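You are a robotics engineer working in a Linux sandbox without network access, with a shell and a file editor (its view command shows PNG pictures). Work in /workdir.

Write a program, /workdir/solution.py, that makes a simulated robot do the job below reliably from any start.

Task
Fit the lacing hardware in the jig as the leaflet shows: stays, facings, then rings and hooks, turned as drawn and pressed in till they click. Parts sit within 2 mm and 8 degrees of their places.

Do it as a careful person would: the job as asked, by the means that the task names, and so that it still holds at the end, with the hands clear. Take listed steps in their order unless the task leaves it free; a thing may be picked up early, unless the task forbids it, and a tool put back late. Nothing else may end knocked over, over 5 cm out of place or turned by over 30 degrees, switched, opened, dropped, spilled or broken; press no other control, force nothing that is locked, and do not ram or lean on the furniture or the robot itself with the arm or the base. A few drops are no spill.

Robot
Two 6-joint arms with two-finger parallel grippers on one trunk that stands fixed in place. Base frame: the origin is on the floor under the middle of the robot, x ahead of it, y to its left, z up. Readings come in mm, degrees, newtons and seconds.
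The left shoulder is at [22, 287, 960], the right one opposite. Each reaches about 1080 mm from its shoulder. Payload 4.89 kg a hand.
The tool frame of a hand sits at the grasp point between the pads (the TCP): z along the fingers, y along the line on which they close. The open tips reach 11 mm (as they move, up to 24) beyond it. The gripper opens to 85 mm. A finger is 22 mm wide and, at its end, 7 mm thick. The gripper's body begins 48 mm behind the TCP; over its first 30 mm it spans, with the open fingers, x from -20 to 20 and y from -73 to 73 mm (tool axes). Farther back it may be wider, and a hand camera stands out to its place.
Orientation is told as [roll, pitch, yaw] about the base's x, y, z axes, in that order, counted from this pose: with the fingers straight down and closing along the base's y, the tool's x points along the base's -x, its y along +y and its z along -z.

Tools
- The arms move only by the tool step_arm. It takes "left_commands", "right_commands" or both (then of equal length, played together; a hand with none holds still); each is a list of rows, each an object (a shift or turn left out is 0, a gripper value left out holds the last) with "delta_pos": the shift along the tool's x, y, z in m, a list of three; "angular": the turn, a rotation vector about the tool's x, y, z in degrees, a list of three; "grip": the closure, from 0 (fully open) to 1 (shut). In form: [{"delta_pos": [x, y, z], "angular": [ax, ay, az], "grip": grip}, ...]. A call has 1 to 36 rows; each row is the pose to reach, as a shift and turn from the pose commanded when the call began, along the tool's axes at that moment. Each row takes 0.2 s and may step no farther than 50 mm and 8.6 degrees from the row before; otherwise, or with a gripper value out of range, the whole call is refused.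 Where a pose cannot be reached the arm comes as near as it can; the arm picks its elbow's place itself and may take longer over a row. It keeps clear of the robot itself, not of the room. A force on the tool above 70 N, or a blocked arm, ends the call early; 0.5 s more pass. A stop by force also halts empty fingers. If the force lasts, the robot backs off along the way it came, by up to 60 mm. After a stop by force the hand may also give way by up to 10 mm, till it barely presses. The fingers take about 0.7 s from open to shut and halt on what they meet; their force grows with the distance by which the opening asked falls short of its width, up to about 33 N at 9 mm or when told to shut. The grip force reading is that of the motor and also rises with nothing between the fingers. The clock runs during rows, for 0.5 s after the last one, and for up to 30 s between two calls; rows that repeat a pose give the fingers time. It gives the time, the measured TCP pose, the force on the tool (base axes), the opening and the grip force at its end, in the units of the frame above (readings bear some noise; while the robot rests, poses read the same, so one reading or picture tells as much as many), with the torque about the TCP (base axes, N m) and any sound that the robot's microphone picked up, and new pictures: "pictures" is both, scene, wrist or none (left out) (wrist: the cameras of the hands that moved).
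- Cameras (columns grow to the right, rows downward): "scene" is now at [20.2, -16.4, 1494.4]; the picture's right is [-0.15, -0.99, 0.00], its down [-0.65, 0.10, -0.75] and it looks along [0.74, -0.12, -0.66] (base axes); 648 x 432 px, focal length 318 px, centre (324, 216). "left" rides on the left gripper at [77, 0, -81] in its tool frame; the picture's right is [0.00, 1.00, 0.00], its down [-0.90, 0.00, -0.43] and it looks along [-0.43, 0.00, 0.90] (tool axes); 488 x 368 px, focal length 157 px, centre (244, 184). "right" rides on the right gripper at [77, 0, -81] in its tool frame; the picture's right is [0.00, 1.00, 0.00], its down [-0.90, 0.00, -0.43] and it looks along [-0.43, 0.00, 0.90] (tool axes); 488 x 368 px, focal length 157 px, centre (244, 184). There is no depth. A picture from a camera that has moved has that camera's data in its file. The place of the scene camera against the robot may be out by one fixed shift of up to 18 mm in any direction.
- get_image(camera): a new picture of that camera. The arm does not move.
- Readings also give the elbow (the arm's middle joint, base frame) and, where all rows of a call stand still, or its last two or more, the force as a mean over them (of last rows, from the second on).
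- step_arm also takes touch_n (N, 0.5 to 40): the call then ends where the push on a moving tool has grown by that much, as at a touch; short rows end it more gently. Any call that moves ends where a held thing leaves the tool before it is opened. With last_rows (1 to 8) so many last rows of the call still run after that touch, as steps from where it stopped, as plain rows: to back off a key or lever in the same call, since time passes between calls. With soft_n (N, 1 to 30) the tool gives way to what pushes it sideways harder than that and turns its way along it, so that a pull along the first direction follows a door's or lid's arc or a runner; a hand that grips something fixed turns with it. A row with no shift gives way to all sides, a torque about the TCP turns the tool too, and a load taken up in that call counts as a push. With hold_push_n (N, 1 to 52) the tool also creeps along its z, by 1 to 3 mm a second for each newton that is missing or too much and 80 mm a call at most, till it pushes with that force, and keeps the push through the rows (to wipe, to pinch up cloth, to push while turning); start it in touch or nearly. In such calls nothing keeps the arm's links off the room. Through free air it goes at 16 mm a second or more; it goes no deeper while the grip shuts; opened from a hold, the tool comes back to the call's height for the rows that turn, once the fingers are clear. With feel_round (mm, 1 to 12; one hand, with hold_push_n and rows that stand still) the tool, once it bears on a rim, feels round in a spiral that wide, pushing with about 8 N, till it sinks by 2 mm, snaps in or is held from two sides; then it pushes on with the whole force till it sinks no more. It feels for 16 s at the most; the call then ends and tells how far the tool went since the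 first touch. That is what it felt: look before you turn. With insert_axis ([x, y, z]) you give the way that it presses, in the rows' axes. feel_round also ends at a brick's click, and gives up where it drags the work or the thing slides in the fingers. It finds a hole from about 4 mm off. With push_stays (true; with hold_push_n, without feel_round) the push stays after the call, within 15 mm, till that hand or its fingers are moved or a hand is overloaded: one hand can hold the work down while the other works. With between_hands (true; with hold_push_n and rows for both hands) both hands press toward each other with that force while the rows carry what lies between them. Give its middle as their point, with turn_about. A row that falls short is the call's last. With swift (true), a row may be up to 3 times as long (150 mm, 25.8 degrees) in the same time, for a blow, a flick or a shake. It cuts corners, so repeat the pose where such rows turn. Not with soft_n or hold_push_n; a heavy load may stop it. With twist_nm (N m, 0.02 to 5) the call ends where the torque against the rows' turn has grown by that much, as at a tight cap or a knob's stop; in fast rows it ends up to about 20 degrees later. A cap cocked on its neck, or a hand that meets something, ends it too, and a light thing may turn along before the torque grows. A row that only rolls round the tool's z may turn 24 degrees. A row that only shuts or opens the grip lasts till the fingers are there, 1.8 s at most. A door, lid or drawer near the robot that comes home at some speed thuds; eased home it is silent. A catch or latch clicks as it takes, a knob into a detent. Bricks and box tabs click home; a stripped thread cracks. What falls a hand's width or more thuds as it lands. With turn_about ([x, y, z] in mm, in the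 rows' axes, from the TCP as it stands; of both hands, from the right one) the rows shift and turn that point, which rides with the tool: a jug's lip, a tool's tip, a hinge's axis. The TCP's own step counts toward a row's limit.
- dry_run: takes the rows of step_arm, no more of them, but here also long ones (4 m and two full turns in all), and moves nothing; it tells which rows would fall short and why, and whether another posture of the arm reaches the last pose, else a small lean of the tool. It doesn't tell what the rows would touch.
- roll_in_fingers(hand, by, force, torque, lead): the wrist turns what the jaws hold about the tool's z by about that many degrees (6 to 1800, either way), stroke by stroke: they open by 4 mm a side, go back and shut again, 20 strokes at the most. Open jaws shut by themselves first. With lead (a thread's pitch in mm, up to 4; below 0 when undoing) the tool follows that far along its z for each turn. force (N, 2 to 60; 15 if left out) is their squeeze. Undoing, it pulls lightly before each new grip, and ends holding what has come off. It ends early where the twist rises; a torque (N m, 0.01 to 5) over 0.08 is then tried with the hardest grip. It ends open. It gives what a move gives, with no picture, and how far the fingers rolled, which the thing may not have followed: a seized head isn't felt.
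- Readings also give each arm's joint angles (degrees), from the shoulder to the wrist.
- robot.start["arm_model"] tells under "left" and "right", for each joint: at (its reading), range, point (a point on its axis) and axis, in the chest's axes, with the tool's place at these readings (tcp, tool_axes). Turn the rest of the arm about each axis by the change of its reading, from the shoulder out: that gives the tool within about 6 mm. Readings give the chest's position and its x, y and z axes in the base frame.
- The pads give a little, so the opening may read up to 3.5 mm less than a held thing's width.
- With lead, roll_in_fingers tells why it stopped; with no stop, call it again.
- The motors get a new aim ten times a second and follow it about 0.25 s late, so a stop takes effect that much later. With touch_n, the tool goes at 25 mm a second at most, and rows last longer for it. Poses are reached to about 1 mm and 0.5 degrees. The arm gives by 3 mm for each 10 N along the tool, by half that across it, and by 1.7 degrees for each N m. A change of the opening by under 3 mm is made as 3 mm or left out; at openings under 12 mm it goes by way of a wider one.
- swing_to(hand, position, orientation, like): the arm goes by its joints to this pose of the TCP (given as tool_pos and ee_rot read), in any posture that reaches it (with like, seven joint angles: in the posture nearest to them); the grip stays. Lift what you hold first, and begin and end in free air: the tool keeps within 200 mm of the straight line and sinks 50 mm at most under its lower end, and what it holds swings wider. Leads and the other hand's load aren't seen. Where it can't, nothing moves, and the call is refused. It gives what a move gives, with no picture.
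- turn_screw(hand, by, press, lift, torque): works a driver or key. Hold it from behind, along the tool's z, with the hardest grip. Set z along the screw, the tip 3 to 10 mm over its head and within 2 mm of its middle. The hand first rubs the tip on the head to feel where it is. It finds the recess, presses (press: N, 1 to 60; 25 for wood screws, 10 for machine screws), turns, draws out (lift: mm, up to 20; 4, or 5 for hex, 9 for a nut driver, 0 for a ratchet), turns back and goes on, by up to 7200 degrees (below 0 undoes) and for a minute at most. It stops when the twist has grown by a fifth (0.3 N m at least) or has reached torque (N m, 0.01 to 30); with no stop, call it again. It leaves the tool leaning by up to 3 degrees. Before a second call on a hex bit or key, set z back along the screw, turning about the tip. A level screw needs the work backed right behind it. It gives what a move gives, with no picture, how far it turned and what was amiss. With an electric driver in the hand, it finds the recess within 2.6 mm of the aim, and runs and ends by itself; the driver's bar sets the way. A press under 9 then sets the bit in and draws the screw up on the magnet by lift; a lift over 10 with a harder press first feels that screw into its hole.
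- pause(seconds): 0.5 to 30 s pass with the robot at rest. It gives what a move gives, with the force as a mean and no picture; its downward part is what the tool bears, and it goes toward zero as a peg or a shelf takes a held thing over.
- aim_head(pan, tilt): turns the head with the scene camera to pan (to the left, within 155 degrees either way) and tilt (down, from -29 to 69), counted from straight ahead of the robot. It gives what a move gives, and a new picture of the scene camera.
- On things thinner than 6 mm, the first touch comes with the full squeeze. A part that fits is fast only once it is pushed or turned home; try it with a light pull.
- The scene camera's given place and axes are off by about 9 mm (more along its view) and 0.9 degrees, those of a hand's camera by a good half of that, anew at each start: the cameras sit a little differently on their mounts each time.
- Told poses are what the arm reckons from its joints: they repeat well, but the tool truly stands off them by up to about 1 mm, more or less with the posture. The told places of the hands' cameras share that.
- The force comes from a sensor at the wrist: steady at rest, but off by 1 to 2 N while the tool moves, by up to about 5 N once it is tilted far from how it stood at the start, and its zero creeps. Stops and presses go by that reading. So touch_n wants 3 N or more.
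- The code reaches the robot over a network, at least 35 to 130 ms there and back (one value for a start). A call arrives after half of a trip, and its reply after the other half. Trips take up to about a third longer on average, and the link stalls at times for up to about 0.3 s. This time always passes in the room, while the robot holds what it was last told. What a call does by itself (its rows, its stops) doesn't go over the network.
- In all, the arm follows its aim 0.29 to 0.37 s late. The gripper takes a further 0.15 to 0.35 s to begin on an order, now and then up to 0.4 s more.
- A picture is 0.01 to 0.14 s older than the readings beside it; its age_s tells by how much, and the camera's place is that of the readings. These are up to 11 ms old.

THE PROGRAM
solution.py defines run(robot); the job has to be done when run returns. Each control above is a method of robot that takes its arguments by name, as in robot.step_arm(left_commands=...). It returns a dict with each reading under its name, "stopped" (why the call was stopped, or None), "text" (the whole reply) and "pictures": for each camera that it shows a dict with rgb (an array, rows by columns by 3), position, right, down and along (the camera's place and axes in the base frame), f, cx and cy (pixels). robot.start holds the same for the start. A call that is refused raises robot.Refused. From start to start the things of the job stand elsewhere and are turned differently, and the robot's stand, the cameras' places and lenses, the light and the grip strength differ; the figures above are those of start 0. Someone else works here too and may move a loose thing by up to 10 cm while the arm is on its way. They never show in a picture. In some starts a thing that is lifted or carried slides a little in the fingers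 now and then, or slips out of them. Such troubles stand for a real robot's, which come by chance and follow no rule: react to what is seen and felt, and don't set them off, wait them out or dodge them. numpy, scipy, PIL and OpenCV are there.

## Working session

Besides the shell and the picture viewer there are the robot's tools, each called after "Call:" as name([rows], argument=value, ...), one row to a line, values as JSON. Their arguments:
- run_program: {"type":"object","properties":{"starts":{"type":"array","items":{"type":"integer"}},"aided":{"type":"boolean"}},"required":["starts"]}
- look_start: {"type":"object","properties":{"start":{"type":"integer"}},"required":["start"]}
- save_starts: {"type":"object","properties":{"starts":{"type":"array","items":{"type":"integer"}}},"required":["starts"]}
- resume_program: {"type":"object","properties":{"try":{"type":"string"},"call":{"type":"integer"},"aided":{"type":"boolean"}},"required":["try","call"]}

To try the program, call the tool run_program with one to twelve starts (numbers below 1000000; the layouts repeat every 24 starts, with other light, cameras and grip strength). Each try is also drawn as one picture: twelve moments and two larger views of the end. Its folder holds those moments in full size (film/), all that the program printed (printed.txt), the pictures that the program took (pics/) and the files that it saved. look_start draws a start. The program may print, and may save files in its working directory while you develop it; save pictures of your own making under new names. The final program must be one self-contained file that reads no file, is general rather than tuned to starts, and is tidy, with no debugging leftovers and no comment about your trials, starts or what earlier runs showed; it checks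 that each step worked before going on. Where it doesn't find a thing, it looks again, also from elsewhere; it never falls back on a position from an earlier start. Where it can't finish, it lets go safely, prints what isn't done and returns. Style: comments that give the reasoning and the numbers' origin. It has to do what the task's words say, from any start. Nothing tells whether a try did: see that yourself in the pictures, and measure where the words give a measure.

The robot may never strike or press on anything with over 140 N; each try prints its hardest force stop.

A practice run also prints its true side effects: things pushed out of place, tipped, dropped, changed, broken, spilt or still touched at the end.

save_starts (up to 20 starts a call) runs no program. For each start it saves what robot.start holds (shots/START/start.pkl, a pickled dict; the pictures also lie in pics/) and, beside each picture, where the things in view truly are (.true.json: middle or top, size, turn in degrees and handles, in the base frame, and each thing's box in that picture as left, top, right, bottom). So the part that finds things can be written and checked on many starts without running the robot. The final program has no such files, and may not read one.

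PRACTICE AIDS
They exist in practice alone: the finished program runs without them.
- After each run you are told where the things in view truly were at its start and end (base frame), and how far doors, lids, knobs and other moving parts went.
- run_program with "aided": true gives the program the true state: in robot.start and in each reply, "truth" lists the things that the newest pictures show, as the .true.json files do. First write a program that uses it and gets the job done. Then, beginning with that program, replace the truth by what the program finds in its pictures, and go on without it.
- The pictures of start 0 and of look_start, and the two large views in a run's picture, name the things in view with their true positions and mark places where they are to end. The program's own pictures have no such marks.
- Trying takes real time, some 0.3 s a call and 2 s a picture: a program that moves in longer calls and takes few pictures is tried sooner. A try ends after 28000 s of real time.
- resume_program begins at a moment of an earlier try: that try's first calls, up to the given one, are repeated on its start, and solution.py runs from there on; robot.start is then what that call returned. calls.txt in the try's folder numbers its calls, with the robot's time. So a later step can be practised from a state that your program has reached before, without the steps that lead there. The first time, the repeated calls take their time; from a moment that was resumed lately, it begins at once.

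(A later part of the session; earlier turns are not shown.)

```bash
cd /workdir && cat src/a_base.py src/b_hand.py
```

```text
import contextlib
import itertools

import cv2
import numpy as np
from scipy.optimize import least_squares
from scipy.spatial import cKDTree
from scipy.spatial.transform import Rotation

X, Y, Z = np.eye(3)
inv, norm = np.linalg.inv, np.linalg.norm


class Trouble(Exception):
    """A step did not work out; whoever catches this looks again or gives up."""


# ------------------------------------------------------------------ rigid motions
# Poses are 4 x 4 matrices in mm. All helpers take stacks of them as well.

def rigid(axes=np.eye(3), place=(0, 0, 0)):
    axes, place = np.asarray(axes), np.asarray(place)
    pose = np.zeros(np.broadcast_shapes(axes.shape[:-2], place.shape[:-1]) + (4, 4))
    pose[..., :3, :3], pose[..., :3, 3], pose[..., 3, 3] = axes, place, 1
    return pose


def shift(by):
    return rigid(place=by)


def turn(vector):
    """The turn by a rotation vector in degrees."""
    vector = np.asarray(vector, float)
    axes = Rotation.from_rotvec(vector.reshape(-1, 3), degrees=True).as_matrix()
    return rigid(axes.reshape(vector.shape + (3,)))


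def twist(six):
    """A turn (degrees) and a shift (mm) as one pose."""
    return shift(six[..., 3:]) @ turn(six[..., :3])


def turn_of(pose):
    return Rotation.from_matrix(pose[..., :3, :3]).as_rotvec(degrees=True)


def carry(pose, points):
    return points @ np.swapaxes(pose[..., :3, :3], -1, -2) + (
        pose[..., None, :3, 3] if np.ndim(points) > 1 else pose[..., :3, 3])


def unit(v):
    return v / np.maximum(norm(v, axis=-1, keepdims=True), 1e-9)


def dot(a, b):
    return (a * b).sum(-1)


def angle(a, b):
    return np.degrees(np.arccos(np.clip(dot(unit(a), unit(b)), -1, 1)))


def heading(degrees):
    a = np.radians(degrees)
    return np.stack([np.cos(a), np.sin(a), 0 * a], -1)


def bearing(way):
    return np.degrees(np.arctan2(way[..., 1], way[..., 0]))


def first(items):
    return items[0]


def grid(*axes):
    return np.array(list(itertools.product(*axes)), float)


def box_gap(points, boxes):
    """Distance from points to the nearest box; below 0 inside."""
    gap = np.full(points.shape[:-1], np.inf)
    for low, high in boxes:
        x, y, *z = np.moveaxis(np.maximum(low - points, points - high), -1, 0)
        most = np.maximum.reduce([x, y, *z])
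        gap = np.minimum(gap, np.where(most < 0, most, np.sqrt(sum(np.maximum(out, 0) ** 2 for out in (x, y, *z)))))
    return gap


# ------------------------------------------------------------------ the work board
# Board frame: origin on the bench under the middle of the jig, y toward TOE, z up.
# The sizes were measured on the board itself, by triangulation and by touch.

BOARD_TOP, RACK_TOP, TRAY_TOP, JIG_FLOOR, JIG_RIM, FACING_TOP = 8, 16, 19, 24, 28, 29
BENCH_EDGE = -133
WHITE, WOOD, CREAM = (225, 225, 225), (185, 150, 105), (220, 220, 208)
STEEL, SLATE, LEATHER = (215, 215, 218), (80, 85, 90), (160, 95, 70)
FIXTURES = [  # x from, to; y from, to; top; colour
    (BENCH_EDGE, 600, -900, 900, 0, WHITE),
    (-100, 100, -305, 355, BOARD_TOP, WOOD),
    (-80, 80, -123, 123, 13, WOOD),
    (-93, 93, -291, -145, TRAY_TOP, CREAM),
    (-72, 72, -115, 115, JIG_FLOOR, STEEL),
    (-72, 72, 60, 115, JIG_RIM, SLATE),
    (-72, 72, -115, -53, JIG_RIM, SLATE),
] + [(-100, 100, y - 4, y + 4, RACK_TOP, WOOD) for y in (169, 239, 307)]
# The rest of the bench belongs to other work: a boot, a counter and machines behind the
# board, more boots on the right, the leaflet's stand on the left. The arms stay out of it.
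OTHER_WORK = [(188, 600, -165, 140, 70), (198, 600, -60, 140, 185), (198, 600, -280, 900, 4),
              (203, 600, -280, 900, 75), (300, 600, -900, 900, 330), (-10, 600, -900, -520, 160),
              (-100, 600, 380, 900, 40), (40, 110, 380, 900, 200)]
LEAFLET_FOOT, LEAFLET_TOP = np.array([(-93, 380, 0), (57, 380, 267)])  # the near edge of the leaning card
SOLIDS, KEEP_OUT = (np.array([[(b[0], b[2], -50), (b[1], b[3], b[4])] for b in boxes], float)
                    for boxes in (FIXTURES, OTHER_WORK))

HOLE_RIM = 3.9  # all holes are 4 to 5 mm wide, so this far out lies their bright rim
TRAY_HOLES = grid(-72 + 45 * np.arange(4), -165 - 36 * np.arange(4), [TRAY_TOP])
# A row has eight holes at 24 mm from TOE on, and bends outward toward the collar.
ROW_Y, ROW_BEND, ROW_X = 84 - 24 * np.arange(8), np.array([0, 0, 0, 0, .2, 1.5, 4.2, 8.25]), 31
RACK_Y = 242
STRIP_OUTLINE = np.array([  # of a far strip, from the line of its first holes
    (-6.5, 102.2), (8.5, 102.2), (14.2, 97), (14.5, 67), (15.3, 36), (17.1, 0), (20.3, -34), (27.2, -67),
    (34.6, -95.5), (29, -104.2), (7.5, -104.2), (-1.4, -95.5), (-6.7, -67), (-10.7, -34), (-12.1, 0), (-12.1, 97)])
STRIPS = {"stay": dict(thick=2, rack_x=23, seat=JIG_FLOOR, colour=WHITE),
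          "facing": dict(thick=3, rack_x=72, seat=JIG_FLOOR + 2, colour=LEATHER)}


def other_work_gap(points):
    """Distance from points to the things that are no part of the job."""
    edge = LEAFLET_TOP - LEAFLET_FOOT
    off = points - LEAFLET_FOOT - edge * np.clip((points - LEAFLET_FOOT) @ edge / (edge @ edge), 0, 1)[..., None]
    return np.minimum(box_gap(points, KEEP_OUT), norm(np.minimum(off, (np.inf, 0, np.inf)), axis=-1))


def row_holes(side):
    """A strip's holes in its own frame; side is -1 for the near row, 1 for the far."""
    return np.stack([side * ROW_BEND, ROW_Y, 0 * ROW_Y], -1)


def jig_holes(side, height):
    return row_holes(side) + (side * ROW_X, 0, height)


# ------------------------------------------------------------------ the arm's build

DOWN = rigid(np.diag([-1., 1., -1.]))  # fingers down, as the readings count from it
CAMERA = rigid([[0, -.9026, -.4305], [1, 0, 0], [0, -.4305, .9026]], (77, 0, -81))
# Lengths from robot.start["arm_model"], for the left arm; the right is its mirror image.
SHOULDER, SIDESTEP, UPPER_ARM, FOREARM, WRIST, TOOL = (60, 420, 960), 134, 425, 392, 100, 242


def tip_reach(width):
    """How far the fingertips stand beyond the TCP: they swing on 57.5 mm links."""
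    return 11 + np.sqrt(57.5 ** 2 - (width / 2 - 5.5) ** 2) - 44


def finger_boxes(width):
    """Both pads (22 x 7 mm) and the fingers behind them (16 x 13 mm), in the tool frame."""
    end, near = tip_reach(width), width / 2
    boxes = np.array([[(-11, near, end - 38), (11, near + 7, end)],
                      [(-8, near, end - 45), (8, near + 13, end - 6)]])
    return np.concatenate([boxes, np.sort(boxes * (1, -1, 1), axis=1)])


def finger_sweep(width, opening):
    """Points on the open fingers' outsides, and on the ends of the pads when they are shut."""
    pad, finger = finger_boxes(opening)[:2]
    points = np.vstack([grid(np.linspace(-11, 11, 5), [pad[1, 1]], pad[1, 2] - np.array([0, 5, 11, 20])),
                        grid((-8, 0, 8), [finger[1, 1]], finger[1, 2] - np.array([0, 6, 14, 25])),
                        grid(np.linspace(-11, 11, 5), (width / 2, width / 2 + 7), [tip_reach(width)]),
                        grid((-11, 11), [width / 2], tip_reach(width) - np.array([5, 11, 20]))])
    return np.vstack([points, points * (1, -1, 1)])


def hand_balls(width, pads=False):
    """Knuckles, body, cable box, camera, wrist and, if asked, the pads as balls: x, y, z, radius."""
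    end = tip_reach(width)
    balls = [(0, s * y, z, r) for s in (-1, 1) for y, z, r in ((width / 2 + 14, end - 52, 17), (48, -55, 24))]
    balls += [(0, 0, -75, 36), (0, 0, -110, 42), (0, 0, -160, 46), (0, 0, -205, 52), (0, 0, -TOOL, 62),
              (-42, 0, -95, 28), (82, 0, -92, 30)]
    if pads:
        balls += [(x, s * (width / 2 + 4), end - z, 6) for x in (-7, 7) for s in (-1, 1) for z in (5, 20)]
    return np.array(balls)


def wrist_frame(mirror, place, along):
    """The arm's plane and the axis of the last joint but one, for a TCP and its z."""
    along = along * mirror
    centre = place * mirror - TOOL * along - SHOULDER
    radius = np.maximum(np.hypot(centre[..., 0], centre[..., 1]), SIDESTEP)
    outward = heading(np.degrees(np.arctan2(centre[..., 1], centre[..., 0]) + np.arcsin(SIDESTEP / radius)))
    across = np.cross(Z, outward)
    return centre, outward, across, unit(np.cross(along, across)), along


def arm_plane(end, outward):
    """For the forearm's end: its distance from the shoulder, the upper arm's lean and the elbow's bend (radians)."""
    out, up = dot(end, outward), end[..., 2]
    stretch = np.hypot(out, up)
    elbow = np.arccos(np.clip((stretch ** 2 - UPPER_ARM ** 2 - FOREARM ** 2) / (2 * UPPER_ARM * FOREARM), -1, 1))
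    lift = np.arctan2(out, up) - np.arctan2(FOREARM * np.sin(elbow), UPPER_ARM + FOREARM * np.cos(elbow))
    return stretch, lift, elbow


def posture(mirror, pose):
    """For poses in the base frame: the arm's stretch (mm) and its last three joints."""
    centre, outward, across, link, along = wrist_frame(mirror, pose[..., :3, 3], pose[..., :3, 2])
    stretch, lift, elbow = arm_plane(centre - WRIST * link, outward)
    bend = np.degrees(lift + elbow + np.arctan2(link[..., 2], dot(link, outward)))
    x = pose[..., :3, 0] * mirror
    roll = np.degrees(np.arctan2(dot(x, np.cross(along, link)), -dot(x, link)))
    return stretch, bend, angle(-along, across), roll


def arm_balls(mirror, pose):
    """For poses in the base frame: the middles of balls of 65 mm that cover the wrist's link and the forearm."""
    centre, outward, across, link, _ = wrist_frame(mirror, pose[..., :3, 3], pose[..., :3, 2])
    end = centre - WRIST * link + SIDESTEP * across
    slope = sum(arm_plane(end, outward)[1:])[..., None]
    forearm = [end - back * (outward * np.sin(slope) + Z * np.cos(slope)) for back in (0, 80, 160, 240)]
    return (np.stack([centre - WRIST * link] + forearm, -2) + SHOULDER) * mirror


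def rolled_pose(mirror, place, along, roll):
    """The pose at a TCP and its z in which the last joint reads roll."""
    link, z = wrist_frame(mirror, place, along)[3:]
    roll = np.radians(roll)[..., None]
    x = (np.cross(z, link) * np.sin(roll) - link * np.cos(roll)) * mirror
    return rigid(np.stack([x, np.cross(along, x), along], -1), place)


# ------------------------------------------------------------------ pictures

class View:
    """A picture with the pose of its camera (right, down, along) in the board frame."""

    CLEAR_ROWS = 196  # the fingers never reach higher in a hand camera's picture

    def __init__(self, picture, pose, tool=None):
        self.rgb = np.asarray(picture["rgb"], np.uint8)
        self.pose, self.tool, self.f = pose, tool, picture["f"]
        # OpenCV counts from the middle of the first pixel, the cameras from its corner.
        self.centre = np.array([picture["cx"], picture["cy"]]) - .5

    @property
    def eye(self):
        return self.pose[:3, 3]

    def pixels(self, points):
        local = (points - self.eye) @ self.pose[:3, :3]
        return self.centre + self.f * local[..., :2] / np.maximum(local[..., 2:], 1e-3)

    def shows(self, points, border=3, anywhere=False):
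        u, v = np.moveaxis(self.pixels(points), -1, 0)
        rows = self.rgb.shape[0] if anywhere or self.tool is None else self.CLEAR_ROWS
        return (u > border) & (u < self.rgb.shape[1] - border) & (v > border) & (v < rows - border)

    def sample(self, points, image=None):
        return lookup(self.rgb.astype(np.float32) if image is None else image, self.pixels(points))


def lookup(image, pixels):
    """Values of an image between its pixels."""
    flat = pixels.reshape(-1, 2).astype(np.float32)
    padded = np.concatenate([flat, np.zeros((-len(flat) % 1024, 2), np.float32)]).reshape(-1, 1024, 2)
    values = cv2.remap(image, padded, None, cv2.INTER_LINEAR, borderMode=cv2.BORDER_REPLICATE)
    return values.reshape((-1,) + image.shape[2:])[:len(flat)].reshape(pixels.shape[:-1] + image.shape[2:])


def plane(xs, ys, height):
    return np.stack(np.broadcast_arrays(xs[:, None], ys[None, :], height), -1).astype(float)


def match_board(view, span, yaws):
    """Where in a view the board lies, by its colours: the correlation and its pose."""
    cell = 4

    def pattern(rgb):  # brightness and warmth, less what changes slowly with the light
        both = np.dstack([rgb.mean(2), 2 * (rgb[..., 0] - rgb[..., 2])]).astype(np.float32)
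        return cv2.GaussianBlur(both, (0, 0), 1) - cv2.GaussianBlur(both, (0, 0), 6)

    xs, ys = np.arange(-120, 121, cell), np.arange(-320, 371, cell)
    drawn = np.zeros((len(xs), len(ys), 3), np.float32)
    for x0, x1, y0, y1, _, colour in FIXTURES:
        drawn[np.ix_((xs > x0) & (xs < x1), (ys > y0) & (ys < y1))] = colour
    shapes = [(s["rack_x"], RACK_Y, s["colour"]) for s in STRIPS.values()] + [(ROW_X, 0, STEEL)]
    for (x, y, colour), side in itertools.product(shapes, (-1, 1)):
        corners = ((STRIP_OUTLINE + (x, y)) * (side, 1) - (xs[0], ys[0])) / cell
        cv2.fillPoly(drawn, [np.rint(corners[:, ::-1]).astype(np.int32)], colour)
    steps = np.arange(-span, span + 1, cell)
    wide = plane(np.arange(xs[0] - span, xs[-1] + span + 1, cell),
                 np.arange(ys[0] - span, ys[-1] + span + 1, cell), TRAY_TOP)
    best = -1, None
    for yaw in yaws:
        points = carry(turn(Z * yaw), wide)
        seen = pattern(view.sample(points)) * view.shows(points)[..., None]
        fit = cv2.matchTemplate(seen, pattern(drawn), cv2.TM_CCORR_NORMED)
        i, j = np.unravel_index(fit.argmax(), fit.shape)
        if fit[i, j] > best[0]:
            best = fit[i, j], turn(Z * yaw) @ shift((steps[i], steps[j], 0))
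    return best


def darkness(seen, cell):
    """How much darker each spot of a top view is than all of the ring round it."""
    soft = cv2.GaussianBlur(seen, (0, 0), .5 / cell)
    steps = np.rint(heading(np.arange(0, 360, 30))[:, :2] * HOLE_RIM / cell).astype(int)
    around = np.min([np.roll(soft, step, (0, 1)) for step in steps], 0)
    return 1 - (soft + 1) / (around + 1), around


def find_holes(view, holes, reach, anywhere=False):
    """Looks for each hole within reach (mm) of its place; gives indices and pixels."""
    cell = .25
    steps = np.arange(-reach - 5, reach + 5.01, cell)
    patch, grey = plane(steps, steps, 0), view.rgb.astype(np.float32).mean(2)
    usable = (view.shows(holes, 6, anywhere) & (angle(view.eye - holes, Z) < 64)
              & (norm(holes - view.eye, axis=1) < 260))
    found, pixels = [], []
    for k in np.flatnonzero(usable):
        seen = view.sample(holes[k] + patch, grey)
        dark, around = darkness(seen, cell)
        peak = np.unravel_index((dark * (norm(patch, axis=-1) <= reach)).argmax(), dark.shape)
        if dark[peak] < .25:
            continue
        middle = patch[peak]
        for _ in range(3):
            weight = np.clip((1 - seen / around[peak]) / dark[peak] * 1.6 - .3, 0, 1)
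            weight *= norm(patch - middle, axis=-1) < HOLE_RIM - .3
            middle = (patch * weight[..., None]).sum((0, 1)) / weight.sum()
        if 7 < weight.sum() * cell ** 2 < 30:
            found.append(k)
            pixels.append(view.pixels(holes[k] + middle))
< truncated lines 336-366 >
....board = rigid()  # the board in the base frame, as this arm reckons it
        self.mount = CAMERA
        self.aim = self.home = self.reading  # rows count from the commanded pose
        self.opening = 85

    def read(self, what):
        return self.job.reply[f"{self.name}_{what}"]

    @property
    def reading(self):
        roll, pitch, yaw = self.read("ee_rot")
        return shift(self.read("tool_pos")) @ turn(Z * yaw) @ turn(Y * pitch) @ turn(X * roll) @ DOWN

    @property
    def pose(self):
        return inv(self.board) @ self.aim

    @property
    def measured(self):
        return inv(self.board) @ self.reading

    def outward(self, point):
        """The compass angle from this arm's shoulder to a point."""
        way = point - carry(inv(self.board), SHOULDER * self.mirror)
        return np.degrees(np.arctan2(way[1], way[0]))

    def reaches(self, poses, slack=0):
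        """Keeps off the stretched elbow (817 mm), the straight wrist and the joints' stops."""
        stretch, bend, swing, roll = posture(self.mirror, self.board @ poses)
        return ((stretch < 803 + slack) & (stretch > 250) & (bend > -50) & (bend < 255)
                & (abs(swing - 90) < 65 + slack) & (abs(roll) < 168 + slack / 3))

    def spare(self, poses, balls, margin=FREE, solids=SOLIDS):
        """By how much some balls on the tool, and the arm, miss solids beyond a margin and other work beyond 8 mm."""
        arm = carry(inv(self.board), arm_balls(self.mirror, self.board @ poses))
        centres = np.concatenate([carry(poses, balls[:, :3]), arm], -2)
        gaps = np.minimum(box_gap(centres, solids) - margin, other_work_gap(centres) - 8)
        return (gaps - np.r_[balls[:, 3], [65] * arm.shape[-2]]).min(-1)

    def line(self, start, end, stride=45):
        """Poses from start (left out) to end, no farther apart than a row may step."""
        start, end = self.board @ start, self.board @ end
        way, turning = end[:3, 3] - start[:3, 3], turn_of(inv(start) @ end)
        roll, last_roll = posture(self.mirror, np.array([start, end]))[3]
        count = int(max(norm(way) / stride, norm(turning) / 8)) + 1
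        while True:
            part = np.arange(1, count + 1)[:, None] / count
            if norm(turning) < 30 and abs(last_roll - roll) < 90:
                poses = shift(part * way) @ start @ turn(part * turning)
            else:  # the last joint cannot wrap round, so a wide turn follows its angle
                along = unit(start[:3, 2] * (1 - part) + end[:3, 2] * part)
                poses = rolled_pose(self.mirror, start[:3, 3] + part * way, along,
                                    roll + part[:, 0] * (last_roll - roll))
            steps = inv(np.concatenate([[start], poses[:-1]])) @ poses
            if norm(turn_of(steps), axis=1).max() < 8.4:
                return list(inv(self.board) @ poses)
            count += 1

    def play(self, poses, again=True, **options):
        """Runs through poses; tells whether the call was ended early by a touch."""
        feeling = "touch_n" in options or "hold_push_n" in options
        for start in range(0, len(poses), 36):
            aims = self.board @ np.array(poses[start:start + 36])
            rows = [{"delta_pos": list(step[:3, 3] / 1000), "angular": list(turn_of(step)),
                     "grip": 1 - self.opening / 85} for step in inv(self.aim) @ aims]
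            last = start + 36 >= len(poses)
            given = {key: value for key, value in options.items() if last or key != "pictures"}
            try:
                self.job.reply = self.job.robot.step_arm(**{self.name + "_commands": rows}, **given)
            except self.job.robot.Refused as refusal:
                raise Trouble(f"the {self.name} arm refused a move: {refusal}") from None
            self.job.clicked |= "snap" in (self.job.reply.get("heard") or "")
            stopped = self.job.reply["stopped"] or ""
            if stopped or "hold_push_n" in options:
                self.aim = self.reading
                if "left the tool" in stopped:
                    raise Trouble(f"something slipped out of the {self.name} hand")
                if not feeling:
                    raise Trouble(f"the {self.name} arm was stopped: {stopped}")
                self.aim[:3, :3] = aims[norm(aims[:, :3, 3] - self.aim[:3, 3], axis=1).argmin(), :3, :3]
                return True
            self.aim = aims[-1]
            miss = inv(self.aim) @ self.reading
            if norm(self.read("force")) > 4 or feeling and norm(miss[:3, 3]) > 1.5:
                continue  # the arm gives way under a load
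            if norm(miss[:3, 3]) < 4 and norm(turn_of(miss)) < 2.5:
                # The arm lands within 0.5 mm of its aim, by chance. A share of each
                # miss keeps our record of the aim from drifting, without chasing that.
                self.aim = self.aim @ twist(.3 * np.r_[turn_of(miss), miss[:3, 3]])
                continue
            self.aim = self.reading
            if not again or norm(miss[:3, 3]) > 25:  # from farther off, the straight way may not be clear
                raise Trouble(f"the {self.name} arm fell short of a pose")
            self.play(self.line(self.pose, inv(self.board) @ aims[-1]), False, **given)
        return False

    def move(self, *stations, stride=45, rest=0, **options):
        """Straight lines through the stations; rest rows let the arm settle."""
        poses = [self.pose]
        for station in stations:
            poses += self.line(poses[-1], station, stride)
        return self.play(poses[1:] + poses[-1:] * rest, **options)

    def lifted(self, stations, load):
        """The way through some stations with each pose lifted just enough to keep clear, or None."""
        balls, margin, solids, stride = hand_balls(self.opening, True), FREE, SOLIDS, 35
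        if load is not None:  # what may slip is carried slowly, and only just over the parts that we know
            balls = np.vstack([balls, np.c_[load, np.ones(len(load))]])
            margin, solids, stride = 9, [*self.job.solids, *(part.box for part in self.job.parts)], 15
        poses = [self.pose]
        for station in stations:
            poses += self.line(poses[-1], station, stride)
        poses, rows = np.array(poses), np.arange(len(poses))
        slope = 8 * np.maximum(abs(rows - rows[:, None]) - 1, 0)  # rise a row early: the arm cuts corners
        for step in range(9):
            lack = -self.spare(poses, balls, margin, solids)
            if lack.max() < 1:
                reached = self.reaches(poses, 12)
                return poses if reached[min(reached.argmax(), 3):].all() else None
            lift = np.where(lack > 0, lack + 2 * step ** 2, 0)  # to get over a wall takes more than the lack
            poses = shift(Z * (lift - slope).max(1)[:, None]) @ poses
        return None

    def travel(self, end, load=None, **options):
        """Goes to a pose by a clear way; load is some points of a held thing, in the tool frame.

        Where the straight way fails, or would swing a load high, the hand rolls with its fingers pointing
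        down. Far out they must lean outward for that, or the hand must come nearer to the shoulder.
        """
        self.job.make_way_for(self)
        ends = self.board @ np.array([self.pose, end])
        out = unit((ends[:, :3, 3] - SHOULDER * self.mirror) * (1, 1, 0))
        roll, ways = posture(self.mirror, ends)[3], []
        for lean, back in ((None, 0), (0, 0), (.5, 0), (1, 0), (.5, 120), (0, 250)):
            via = [] if lean is None else inv(self.board) @ rolled_pose(
                self.mirror, ends[:, :3, 3] - back * out, unit(lean * out - Z), roll)
            poses = self.lifted([*via, end], load)
            if poses is not None:
                ways.append((poses[:, 2, 3].max() + len(poses) / 2 + back, poses))
            if ways and load is None:
                break
        if not ways:
            raise Trouble(f"the {self.name} arm finds no clear way")
        poses = min(ways, key=first)[1]
        self.move(poses[0], *poses, end, **options)

    def creep(self, end, touch=4):
        """A slow move that ends at a touch, slowest toward its end. It also lands more truly than a fast one."""
        back, left = self.pose[:3, 3] - end[:3, 3], [0, 0]
        while left[-1] < norm(back):
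            left.append(left[-1] + np.clip(left[-1] / 3, .5, 2))
        return self.play([shift(unit(back) * far) @ end for far in left[-2::-1]], touch_n=touch)

    def press(self, force, rows=2, **options):
        """Presses down with a force: plumb while it feels round, else along the fingers."""
        if options:
            options["insert_axis"] = list(-self.pose[2, :3])
        self.play([self.pose] * rows, hold_push_n=force, **options)

    def gap_to(self, pose):
        return norm(self.measured[:3, 3] - pose[:3, 3])

    def grip(self, width, **options):
        """Opens or shuts the fingers where they are; gives the opening that they reach."""
        self.opening = width
        self.play([self.pose], **options)
        return self.read("width")

    def view(self):
        """The picture that came with the last reply."""
        return View(self.job.reply["pictures"][self.name], self.measured @ self.mount, self.measured)

    def look(self, pose=None):
        if pose is None:
            self.play([self.pose], pictures="wrist")
        else:
            self.travel(pose, rest=2, pictures="wrist")
        return self.view()

    def lookouts(self, target, distance, spots):
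        """Free poses from which the camera has the target in sight at one of the spots."""
        out = self.outward(target)
        leans = [(0, 0)] + [(lean, side) for lean in (18, 35) for side in (0, -55, 55, -110, 110)] + [(50, 0)]
        tools = np.array([turn(-lean * heading(out + side + 90)) @ turn(Z * (out + spin)) @ DOWN
                          for lean, side in leans for spin in (0, -45, 45, -90, 90, -135, 135)])
        cameras = tools @ self.mount
        rays = carry(rigid(cameras[:, :3, :3]), unit(np.array(spots, float)))
        reach = distance * np.array([1, 1.2, 1.45, 1.75, 2.2])[:, None, None, None]
        eyes = target - reach * rays
        poses = (shift(eyes - cameras[:, None, :3, 3]) @ tools[:, None]).reshape(-1, 4, 4)
        eyes = eyes.reshape(-1, 3)
        good = self.reaches(poses) & (angle(eyes - target, Z) < 56)
        poses, eyes = poses[good], eyes[good]
        sight = target + unit(eyes - target)[:, None] * np.arange(4, 64, 4)[:, None]
        good = (self.spare(poses, hand_balls(self.opening, True)) > 0) & (box_gap(sight, SOLIDS).min(1) > 2)
        return poses[good], eyes[good]

    def effort(self, poses):
        """About how many rows it takes to get to each pose."""
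        roll = posture(self.mirror, self.board @ poses)[3] - posture(self.mirror, self.aim)[3]
        turning = np.hypot(roll, angle(poses[..., :3, 2], self.pose[:3, 2]))
        return np.maximum(turning / 8, norm(poses[..., :3, 3] - self.pose[:3, 3], axis=-1) / 45)

    def overhead(self, target, distance, points):
        """The handiest pose for a picture straight down on a target that shows some points, and its cost."""
        poses, eyes = self.lookouts(target, distance, [(0, -.45, 1)])
        local = carry(inv(poses @ self.mount), points)
        aside, down = np.moveaxis(local[..., :2] / local[..., 2:], -1, 0)
        hidden = (abs(aside) > 1.45) | (down < -1.1) | (down > .07)
        costs = angle(eyes - target, Z) + norm(eyes - target, axis=1) / 3 + self.effort(poses) + 60 * hidden.mean(1)
        return (costs.min(), poses[costs.argmin()]) if len(poses) else (np.inf, None)

    def look_at(self, target, distance, others=()):
        """A close picture of a point, from as far as may be from the other views' sides."""
        spots = grid((-.8, -.4, 0, .4, .8), (-.6, -.25), [1])
        poses, eyes = self.lookouts(target, distance, spots)
        if not len(poses):
            raise Trouble(f"the {self.name} camera cannot get near")
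        apart = np.min([angle(eyes - target, view.eye - target) for view in others]
                       or [60 - angle(eyes - target, Z)], 0)
        worth = np.minimum(apart, 60) - 45 * norm(eyes - target, axis=1) / distance - 1.2 * self.effort(poses)
        return self.look(poses[worth.argmax()])

    def calibrate(self, target):
        """Finds the board and the camera's true seat, from holes seen with the wrist turned about."""
        holes = np.vstack([TRAY_HOLES, jig_holes(-1, JIG_FLOOR), jig_holes(1, JIG_FLOOR)])
        out, views, self.mount = self.outward(target), [], CAMERA
        # The turn grows by steps, so that each picture's holes are near where the ones before it put them.
        for lean, spin, distance in ((10, 0, 220), (10, 0, 140), (45, 0, 100), (20, 45, 130), (35, 80, 110),
                                     (0, 80, 140), (0, -80, 140), (35, -80, 110)):
            poses, eyes = self.lookouts(target, distance, [(0, -.45, 1)])
            if not len(poses):
                raise Trouble(f"the {self.name} camera cannot get above the board")
            wish = turn(-lean * heading(out + 90)) @ turn(Z * (out + spin)) @ DOWN
            view = self.look(poses[(norm(turn_of(inv(wish) @ poses), axis=1)
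                                    + norm(eyes - target, axis=1) / 5).argmin()])
            if not views:  # the head camera leaves the board 40 mm in doubt, more than a hole's pitch
                self.board = self.board @ match_board(view, 60, np.arange(-6, 7, 2))[1]
            views.append((view, self.reading))
            for reach in (8, 3):
                count, scatter = self.fit_mount(views, holes, reach)
        if count < 50 or scatter > .5:
            raise Trouble(f"the {self.name} camera's pictures do not agree with the board")

    def fit_mount(self, views, holes, reach):
        def place(board, mount):
            for view, tool in views:
                view.pose = inv(board) @ tool @ mount

        def misses(x):
            place(board @ twist(x[:6]), CAMERA @ twist(x[6:]))
            seen = [(view.pixels(holes[k]) - pixels).ravel() for (view, _), (k, pixels) in zip(views, found)]
            return np.concatenate(seen)

        # The board lies level; the camera sits within about 6 mm and 0.6 degrees of its told place.
        doubt = np.array([.05, .05, 5, 30, 30, 10, .6, .6, .6, 6, 6, 6])
        board = shift(self.board[:3, 3]) @ turn(Z * turn_of(self.board)[2])
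        place(self.board, self.mount)
        found = [find_holes(view, holes, reach) for view, _ in views]
        x = np.zeros(12)
        for scale in (2, .3):
            x = least_squares(lambda x: np.r_[misses(x), .2 * x / doubt], x, loss="soft_l1", f_scale=scale).x
        self.board, self.mount = board @ twist(x[:6]), CAMERA @ twist(x[6:])
        left = abs(misses(x))
        return len(left) // 2, np.median(left) if len(left) else np.inf
```

```bash
cd /workdir && tail -22 src/a_base.py; head -18 src/b_hand.py; cat src/e_plan.py
```

```text
            weight *= norm(patch - middle, axis=-1) < HOLE_RIM - .3
            middle = (patch * weight[..., None]).sum((0, 1)) / weight.sum()
        if 7 < weight.sum() * cell ** 2 < 30:
            found.append(k)
            pixels.append(view.pixels(holes[k] + middle))
    return np.array(found, int), np.reshape(pixels, (-1, 2))


def fit_holes(views, pose, holes, doubt, reach=3, anywhere=False):
    """Moves a thing with holes, within its doubt (3 turns, 3 shifts), to where views show it.

    Gives the pose and the number of sightings that agree with it to 0.6 pixels.
    """
    def misses(x):
        places = carry(pose @ twist(x), holes)
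        return np.concatenate([view.pixels(places[k]) - pixels for view, (k, pixels) in zip(views, found)])

    x = np.zeros(6)
    for reach, scale in ((reach, 1), (2, .2)):
        found = [find_holes(view, carry(pose @ twist(x), holes), reach, anywhere) for view in views]
        x = least_squares(lambda x: np.r_[misses(x).ravel(), .15 * x / doubt], x, loss="soft_l1", f_scale=scale).x
    return pose @ twist(x), int((norm(misses(x), axis=1) < .6).sum())


# ------------------------------------------------------------------ moving and looking

FREE = 25  # gap in transit: more than the tallest loose part (21 mm) can take up


class Hand:
    """One arm. Its methods take and give poses in the board frame."""

    def __init__(self, job, name):
        self.job, self.name = job, name
        self.mirror = np.array([1, 1 if name == "left" else -1, 1])
        self.board = rigid()  # the board in the base frame, as this arm reckons it
        self.mount = CAMERA
        self.aim = self.home = self.reading  # rows count from the commanded pose
        self.opening = 85



# ------------------------------------------------------------------ choosing grasps
# Costs are rough odds against success, on the scale of one for each degree by which
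# a pin still leans when it is let go.

YAWS = np.arange(0, 360, 15)
SKIM = .2  # the least gap between a fingertip and what is below it


class Table:
    """Columns of equal length; indexing picks rows."""

    def __init__(self, **columns):
        self.__dict__ = columns

    def __getitem__(self, rows):
        return Table(**{name: column[rows] for name, column in vars(self).items()})

    def __len__(self):
        return len(self.cost)

    @staticmethod
    def join(tables):
        return Table(**{name: np.concatenate([vars(table)[name] for table in tables]) for name in vars(tables[0])})

    def best(self, count=None):
        return self[np.argsort(self.cost)[:count]]


def top_edges(low, high):
    corners = np.array([(low[0], low[1]), (high[0], low[1]), high[:2], (low[0], high[1]), low[:2]])
    points = np.vstack([np.linspace(a, b, int(norm(b - a) / 2)) for a, b in zip(corners, corners[1:])])
    return np.c_[points, np.full(len(points), high[2])]


def finger_gap(tools, width, opening, solids, others):
    """How near the fingers come to walls and to other things, open or shut; below 0 if they hit."""
    boxes = finger_boxes(opening)
    boxes[:, 1, 2] += tip_reach(width) - tip_reach(opening)
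    points = carry(tools, finger_sweep(width, opening))
    gap, low_end, high_end = np.full(len(tools), 9.), points.min(1) - 9, points.max(1) + 9

    def miss(near, cloud, margin):
        near = near & (gap > 0)
        cloud = cloud[box_gap(cloud, [(low_end[near].min(0), high_end[near].max(0))]) < 0] if near.any() else []
        if len(cloud):
            gap[near] = np.minimum(gap[near], box_gap(carry(inv(tools[near]), cloud), boxes).min(1) - margin)

    for low, high in solids:  # to skim a top is harmless, so only points below it count
        near = ((low_end < high) & (high_end > low)).all(1) & (low_end[:, 2] + 9 < high[2]) & (gap > 0)
        aside = box_gap(points[near, :, :2], [(low[:2], high[:2])])
        gap[near] = np.minimum(gap[near], np.where(points[near, :, 2] < high[2], aside, 9).min(1))
        miss(near, top_edges(low, high), 0)
    for other in others:
        cloud = other.points[::3]
        miss(((low_end < cloud.max(0)) & (high_end > cloud.min(0))).all(1), cloud, .7)
    return gap


def hand_fits(hand, tools, opening, others):
    """Whether the arm reaches some poses and the way in and out, and has room there for all but the fingers."""
    solids = np.concatenate([SOLIDS] + [[other.box] for other in others])
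    fits = hand.reaches(tools) & hand.reaches(shift(10 * Z) @ tools @ shift(-22 * Z), 6)
    fits[fits] = hand.spare(tools[fits], hand_balls(opening), 5, solids) > 0
    return fits


def lowest_finger(tools, width):
    """Height of the fingers' lowest corner, for tools that close along a level line."""
    return tools[..., 2, 3] + tip_reach(width) * tools[..., 2, 2] - 11 * abs(tools[..., 2, 0])


def on_jig(part):
    return surface(part.middle) >= JIG_FLOOR


def grips(part, kinds):
    """Lines to close along: kind, axis, width, the two points that the pads touch, and a cost.

    Kinds 0 and 1 are the shape's sure grips. Kind 2 is any level line, to get a part out of a corner.
    """
    for kind, (axis, touched) in enumerate(part.shape.grips):
        if kind in kinds:
            touched = np.array(touched)
            yield kind, part.pose[:3, :3] @ axis, np.ptp(touched @ axis), carry(part.pose, touched), 4 * kind
    if 2 in kinds:
        points = part.points
        for axis in heading(np.r_[np.arange(0, 180, 15), bearing(part.pose[:3, :3].T)]):
            along = points @ axis
            touched = np.array([points[along < along.min() + .6].mean(0), points[along > along.max() - .6].mean(0)])
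            # A grip whose two points do not face each other twists the part as it shuts.
            # So does one that meets a point too near the ground to get hold of.
            low = np.maximum(surface(touched) + 2.2 - touched[:, 2], 0)
            cost = 12 + .7 * angle(touched[1] - touched[0], axis) + 8 * low.sum()
            yield 2, axis, np.ptp(along), touched + low[:, None] * Z, cost


def holds(hand, part, others, kinds):
    """The free grasps of a part."""
    tables, grounds = [], [FACING_TOP] * int(on_jig(part))
    for kind, axis, width, touched, cost in grips(part, kinds):
        if abs(axis[2]) > .65:
            continue
        down = unit(axis * axis[2] - Z)
        frame = rigid(np.stack([np.cross(axis, down), axis, down], 1), touched.mean(0))
        pitch, flip, aside = grid(np.arange(-60, 61, 7.5 if kind < 2 else 15), (0, 180), np.linspace(-8.4, 8.4, 7)).T
        tools = (frame @ turn(pitch[:, None] * Y) @ turn(flip[:, None] * Z)
                 @ shift(aside[:, None] * X - tip_reach(width) * Z))
        # The plates are thin, so besides some set depths come those at which the tips just skim what is below.
        lowest = carry(tools, finger_sweep(width, width + 8))[..., 2].min(1)
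        skims = [(lowest - ground - SKIM) / -tools[:, 2, 2] for ground in set(surface(touched)) | set(grounds)]
        depths = np.array(skims + [np.full(len(tools), depth) for depth in (1.6, 2.6, 4.2, 7.5)])
        tools = (tools @ shift(depths[..., None] * Z))[depths < 11]
        local = carry(inv(tools), touched)
        cover = np.minimum(11 - abs(local[..., 0]), tip_reach(width) - local[..., 2]).min(1)
        same = np.ones(len(tools))
        table = Table(tool=tools, width=width * same, kind=kind * same,
                      cost=cost + hand.job.whim() + 25 / np.maximum(cover, .1) + .1 * angle(tools[:, :3, 2], -Z))
        table = table[(cover > .7) & (lowest_finger(tools, width) > 0)]
        table = table[hand_fits(hand, table.tool, width + 8, others)]
        for play in (8, 4.5) if len(table) else ():
            gap = finger_gap(table.tool, width, width + play, hand.job.solids, others)
            tables.append(table[gap > .5])
            tables[-1].opening = tables[-1].width + play
            tables[-1].cost += 12 / gap[gap > .5] + 40 / play
    if not tables:
        return []
    grasps = Table.join(tables)
    for failed in hand.job.failures:  # after a miss, try something else
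        grasps.cost += 25 * ((norm(grasps.tool[:, :3, 3] - failed[:3, 3], axis=1) < 12)
                             & (abs(grasps.tool[:, :3, 1] @ failed[:3, 1]) > .95))
    return grasps


def stand_costs(hands, seat):
    """For each hole of the tray and each of YAWS: how far a hand must lean to take a part from there to a seat."""
    pitch, flip = grid(np.arange(-30, 31, 7.5), (0, 180)).T
    grasps = turn(pitch[:, None] * Y) @ turn(flip[:, None] * Z) @ shift(Z * 25) @ DOWN
    stands = shift(TRAY_HOLES)[:, None, None] @ turn(YAWS[:, None, None] * Z) @ grasps
    leans = np.min([np.where(hand.reaches(stands, -4) & hand.reaches(seat @ grasps, -4), abs(pitch), 50)
                    for hand in hands], (0, 3))
    return np.max([np.roll(leans, step, 1) for step in (-1, 0, 1)], 0)  # a part turns a little as it drops in


def plan_fitting(hand, part, others, seat):
    """The best lengthwise grasp from above that also suits a seat in the jig, or None."""
    grasps = holds(hand, part, others, [0])
    if not len(grasps):
        return None
    grasps.goal = seat @ inv(part.pose) @ grasps.tool
    grasps.lean = angle(grasps.goal[:, :3, 2], -Z)
    grasps.cost += grasps.lean + abs(carry(inv(grasps.goal), seat[:3, 3])[:, 0])
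    grasps = grasps[(grasps.lean < 35) & (lowest_finger(grasps.goal, grasps.width) > seat[2, 3] - .3)]
    grasps = grasps[hand_fits(hand, grasps.goal, 36, others)]
    if len(grasps):
        grasps = grasps[finger_gap(grasps.goal, grasps.width[0], grasps.width[0] + 4.5, [], others) > .3]
    return grasps.best()[0] if len(grasps) else None


def plan_move(hand, part, others, kinds, place_costs):
    """The best grasp and place on the tray to bring a part nearer to standing in a hole, or None.

    A grasp can only turn a part about the line that it closes along. If that brings the pin within
    50 degrees of plumb it is aimed at a hole; else the part is laid down, to be grasped anew.
    """
    grasps, free = holds(hand, part, others, kinds), np.flatnonzero(np.isfinite(place_costs[:, 0]))
    if not len(grasps) or not len(free):
        return None
    # First the hand's pitch at the tray, with the hole at the origin.
    pitches = np.arange(-80, 81, 5)
    ways = grasps.best(1200)
    ways = ways[np.repeat(np.arange(len(ways)), len(pitches))]
    ways.pitch = np.resize(pitches, len(ways))
    tools = turn(ways.pitch[:, None] * Y) @ DOWN
    poses = tools @ inv(ways.tool) @ part.pose
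    ways.lean = angle(poses[:, :3, 2], Z)
    head = part.shape.sparse[part.shape.sparse[:, 2] > 0][::8]
    tip = carry(poses, (1.2 - PIN) * Z) - 1.2 * Z
    fingers = lowest_finger(tools, ways.width)
    body = (poses[:, 2, :3] @ head.T).min(1) + poses[:, 2, 3]
    ways.sink = np.minimum(fingers, body) - tip[:, 2]  # how deep the pin may go
    ways.aimed = (ways.lean < 50) & (ways.sink > 2.2)
    drop = np.maximum(np.minimum(body, tip[:, 2]) - fingers, 0)
    # A part that is let go with its pin above the level by more than 7 degrees falls on its back.
    laying = 75 + 2 * drop + .3 * np.maximum(ways.lean - 60, 0) + 1.2 * np.maximum(ways.lean - 97, 0)
    ways.cost += .05 * abs(ways.pitch) + np.where(ways.aimed, ways.lean + 40 / np.maximum(ways.sink, 1), laying)
    spot = np.where(ways.aimed[:, None], tip, carry(poses, part.shape.middle))
    spot[:, 2] = np.minimum(np.minimum(fingers, body), np.where(ways.aimed, np.inf, tip[:, 2]))
    ways.goal = shift(-spot) @ tools
    # Then the hole and the side that the hand comes from, for the best way at each pitch.
    ways = Table.join([ways[ways.pitch == pitch].best(1) for pitch in pitches])
    ways.cost += hand.job.whim(len(ways))
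    hole, yaw = grid(free, YAWS).T
    count = len(ways)
    ways = ways[np.repeat(np.arange(count), len(hole))]
    ways.hole = np.tile(hole, count).astype(int)
    ways.goal = shift(TRAY_HOLES[ways.hole]) @ turn(np.tile(yaw, count)[:, None] * Z) @ ways.goal
    ways.pose = ways.goal @ inv(ways.tool) @ part.pose
    rolls = posture(hand.mirror, hand.board @ np.stack([ways.tool, ways.goal]))[3]
    yaw = np.rint(bearing(ways.pose[:, :3, 0]) / 15).astype(int) % len(YAWS)
    borders = (abs(TRAY_HOLES[:, :2] - TRAY_HOLES[:, :2].mean(0)) > 40).sum(1)[ways.hole]
    # A part that is laid down may roll, and is best grasped again if its top faces the free side, the robot's.
    ways.cost += .02 * abs(rolls[0] - rolls[1]) + np.where(
        ways.aimed, place_costs[ways.hole, yaw] + (1 + ways.lean / 12) * borders,
        .2 * place_costs[ways.hole].min(1) + 6 * borders + 4 * ways.pose[:, 0, 2])
    ways = ways.best()
    for start in range(0, len(ways), 800):
        some = ways[start:start + 800]
        some = some[hand_fits(hand, some.goal, 36, others)]
        for k in range(len(some)):
            way = some[k]
            if (box_gap(carry(way.pose, part.shape.sparse), [other.box for other in others]).min() > 8
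                    and finger_gap(way.goal[None], way.width, way.width + 7, [], others)[0] > 3):
                return way
    return None


def plan_push(hand, part, others):
    """For a part that no grasp gets: the stroke of the shut fingers that shoves it to the most room, or None."""
    points, tips = part.points, finger_sweep(0, 0)
    tips = tips[tips[:, 2] > tip_reach(0) - 6]
    walls = [box for box in hand.job.solids if box[1, 2] > points[:, 2].min() + 2] + [other.box for other in others]
    compass, spin, lean, side, aside = grid(YAWS, range(0, 360, 90), (0, 20, 40), range(0, 360, 90), (0, -8, 8)).T
    ways = heading(compass)
    tools = turn(lean[:, None] * heading(side)) @ turn((compass + spin)[:, None] * Z) @ DOWN @ shift(-Z * tip_reach(0))
    behind = dot(carry(tools, tips), ways[:, None]).max(1) - (ways @ (points - part.middle).T).min(1) + 2
    tools = shift(part.middle - behind[:, None] * ways + aside[:, None] * np.cross(Z, ways)) @ tools
    passed = np.hstack([carry(shift(far * ways) @ tools, tips) for far in (0, 9, 18)])
    rise = (surface(passed) - passed[..., 2]).max(1) + .7
    tools = shift(rise[:, None] * Z) @ tools
    overlap = points[:, 2].max() - passed[..., 2].min(1) - rise
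    moved = points[::6] + np.array([6, 16])[:, None, None, None] * ways[:, None]
    room = np.minimum(box_gap(moved, walls), moved[..., 0] - BENCH_EDGE - 12).min(-1).clip(None, 10).sum(0)
    cost = lean / 3 + abs(aside) + 60 / np.maximum(overlap, .1) - 3 * room + hand.job.whim(len(tools))
    ways = Table(tool=tools, goal=shift(18 * ways) @ tools, cost=cost)[overlap > 2]
    ways = ways[hand_fits(hand, ways.tool, 0, others) & hand_fits(hand, ways.goal, 0, others)]
    if len(ways):
        ways = ways[(finger_gap(ways.tool, 0, 0, hand.job.solids, others + [part]) > .3)
                    & (finger_gap(ways.goal, 0, 0, hand.job.solids, hand.job.fitted) > .3)]
    for failed in hand.job.failures:
        ways.cost += 25 * (norm(ways.tool[:, :3, 3] - failed[:3, 3], axis=1) < 8)
    return ways.best()[0] if len(ways) else None


def plan_strip(hand, strip, others):
    """The best grasp across a strip, with the pose to lay it down in: its seat, or else the rack; or None.

    In the jig the fingers must come between the two rims. They hold best toward TOE, where the strip
    hardly tapers, and the camera should look along it. The tips go 3.8 mm deep if they can: with less
    than 3 they tend to press the strip out, and with more the jig's floor stops them too early.
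    """
    tables = []
    for y in np.arange(-76, 81, 12):
        ends = np.array([strip.edges_at(y + step) for step in (-11, 11)])
        along, width = ends[1].mean(0) - ends[0].mean(0), norm(ends[0, 0] - ends[0, 1])
        pitch, flip, depth, way = grid(np.arange(-35, 36, 5), (0, 180), (3.8, 2.9, 2.3, 1.8), range(3)).T
        # The rack has room under the strip, so there the hand may lean a little to reach farther.
        rack, lean = way > 0, 7 * (way == 2)
        tools = turn(Z * (bearing(along) + flip)[:, None]) @ turn(pitch[:, None] * Y) @ DOWN
        tools = shift(-Z * (lowest_finger(tools, width) + depth + width / 2 * np.radians(lean))[:, None]
                      - tip_reach(width) * tools[:, :3, 2] * (1, 1, 0)) @ tools
        tools = shift(ends.mean((0, 1))) @ turn(-lean[:, None] * unit(along)) @ tools
        same, pose = np.ones(len(tools)), np.where(rack[:, None, None], strip.relay, strip.seat)
        table = Table(tool=strip.pose @ tools, goal=pose @ tools, pose=pose, width=width * same,
                      opening=(width + 10) * same,
                      cost=abs(y - 44) / 2 + pitch ** 2 / 25 + flip / 2 + 40 * (3.8 - depth) ** 2 + 120 * rack + lean)
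        table = table[norm(pose[:, :3, 3] - strip.pose[:3, 3], axis=1) > 5 * rack - 1]
        table = table[hand_fits(hand, table.tool, width + 10, []) & hand_fits(hand, table.goal, width + 10, [])]
        if len(table):
            gap = np.minimum(finger_gap(table.tool, width, width + 10, hand.job.solids, others),
                             finger_gap(shift(2.2 * Z) @ table.goal, width, width + 10, hand.job.solids, []))
            table.cost += 20 / np.maximum(gap, .1)
            tables.append(table[gap > .5])
    ways = Table.join(tables) if tables else []
    for failed in hand.job.failures if tables else ():
        ways.cost += 15 * (norm(ways.tool[:, :3, 3] - failed[:3, 3], axis=1) < 10)
    return ways.best()[0] if len(ways) else None
```

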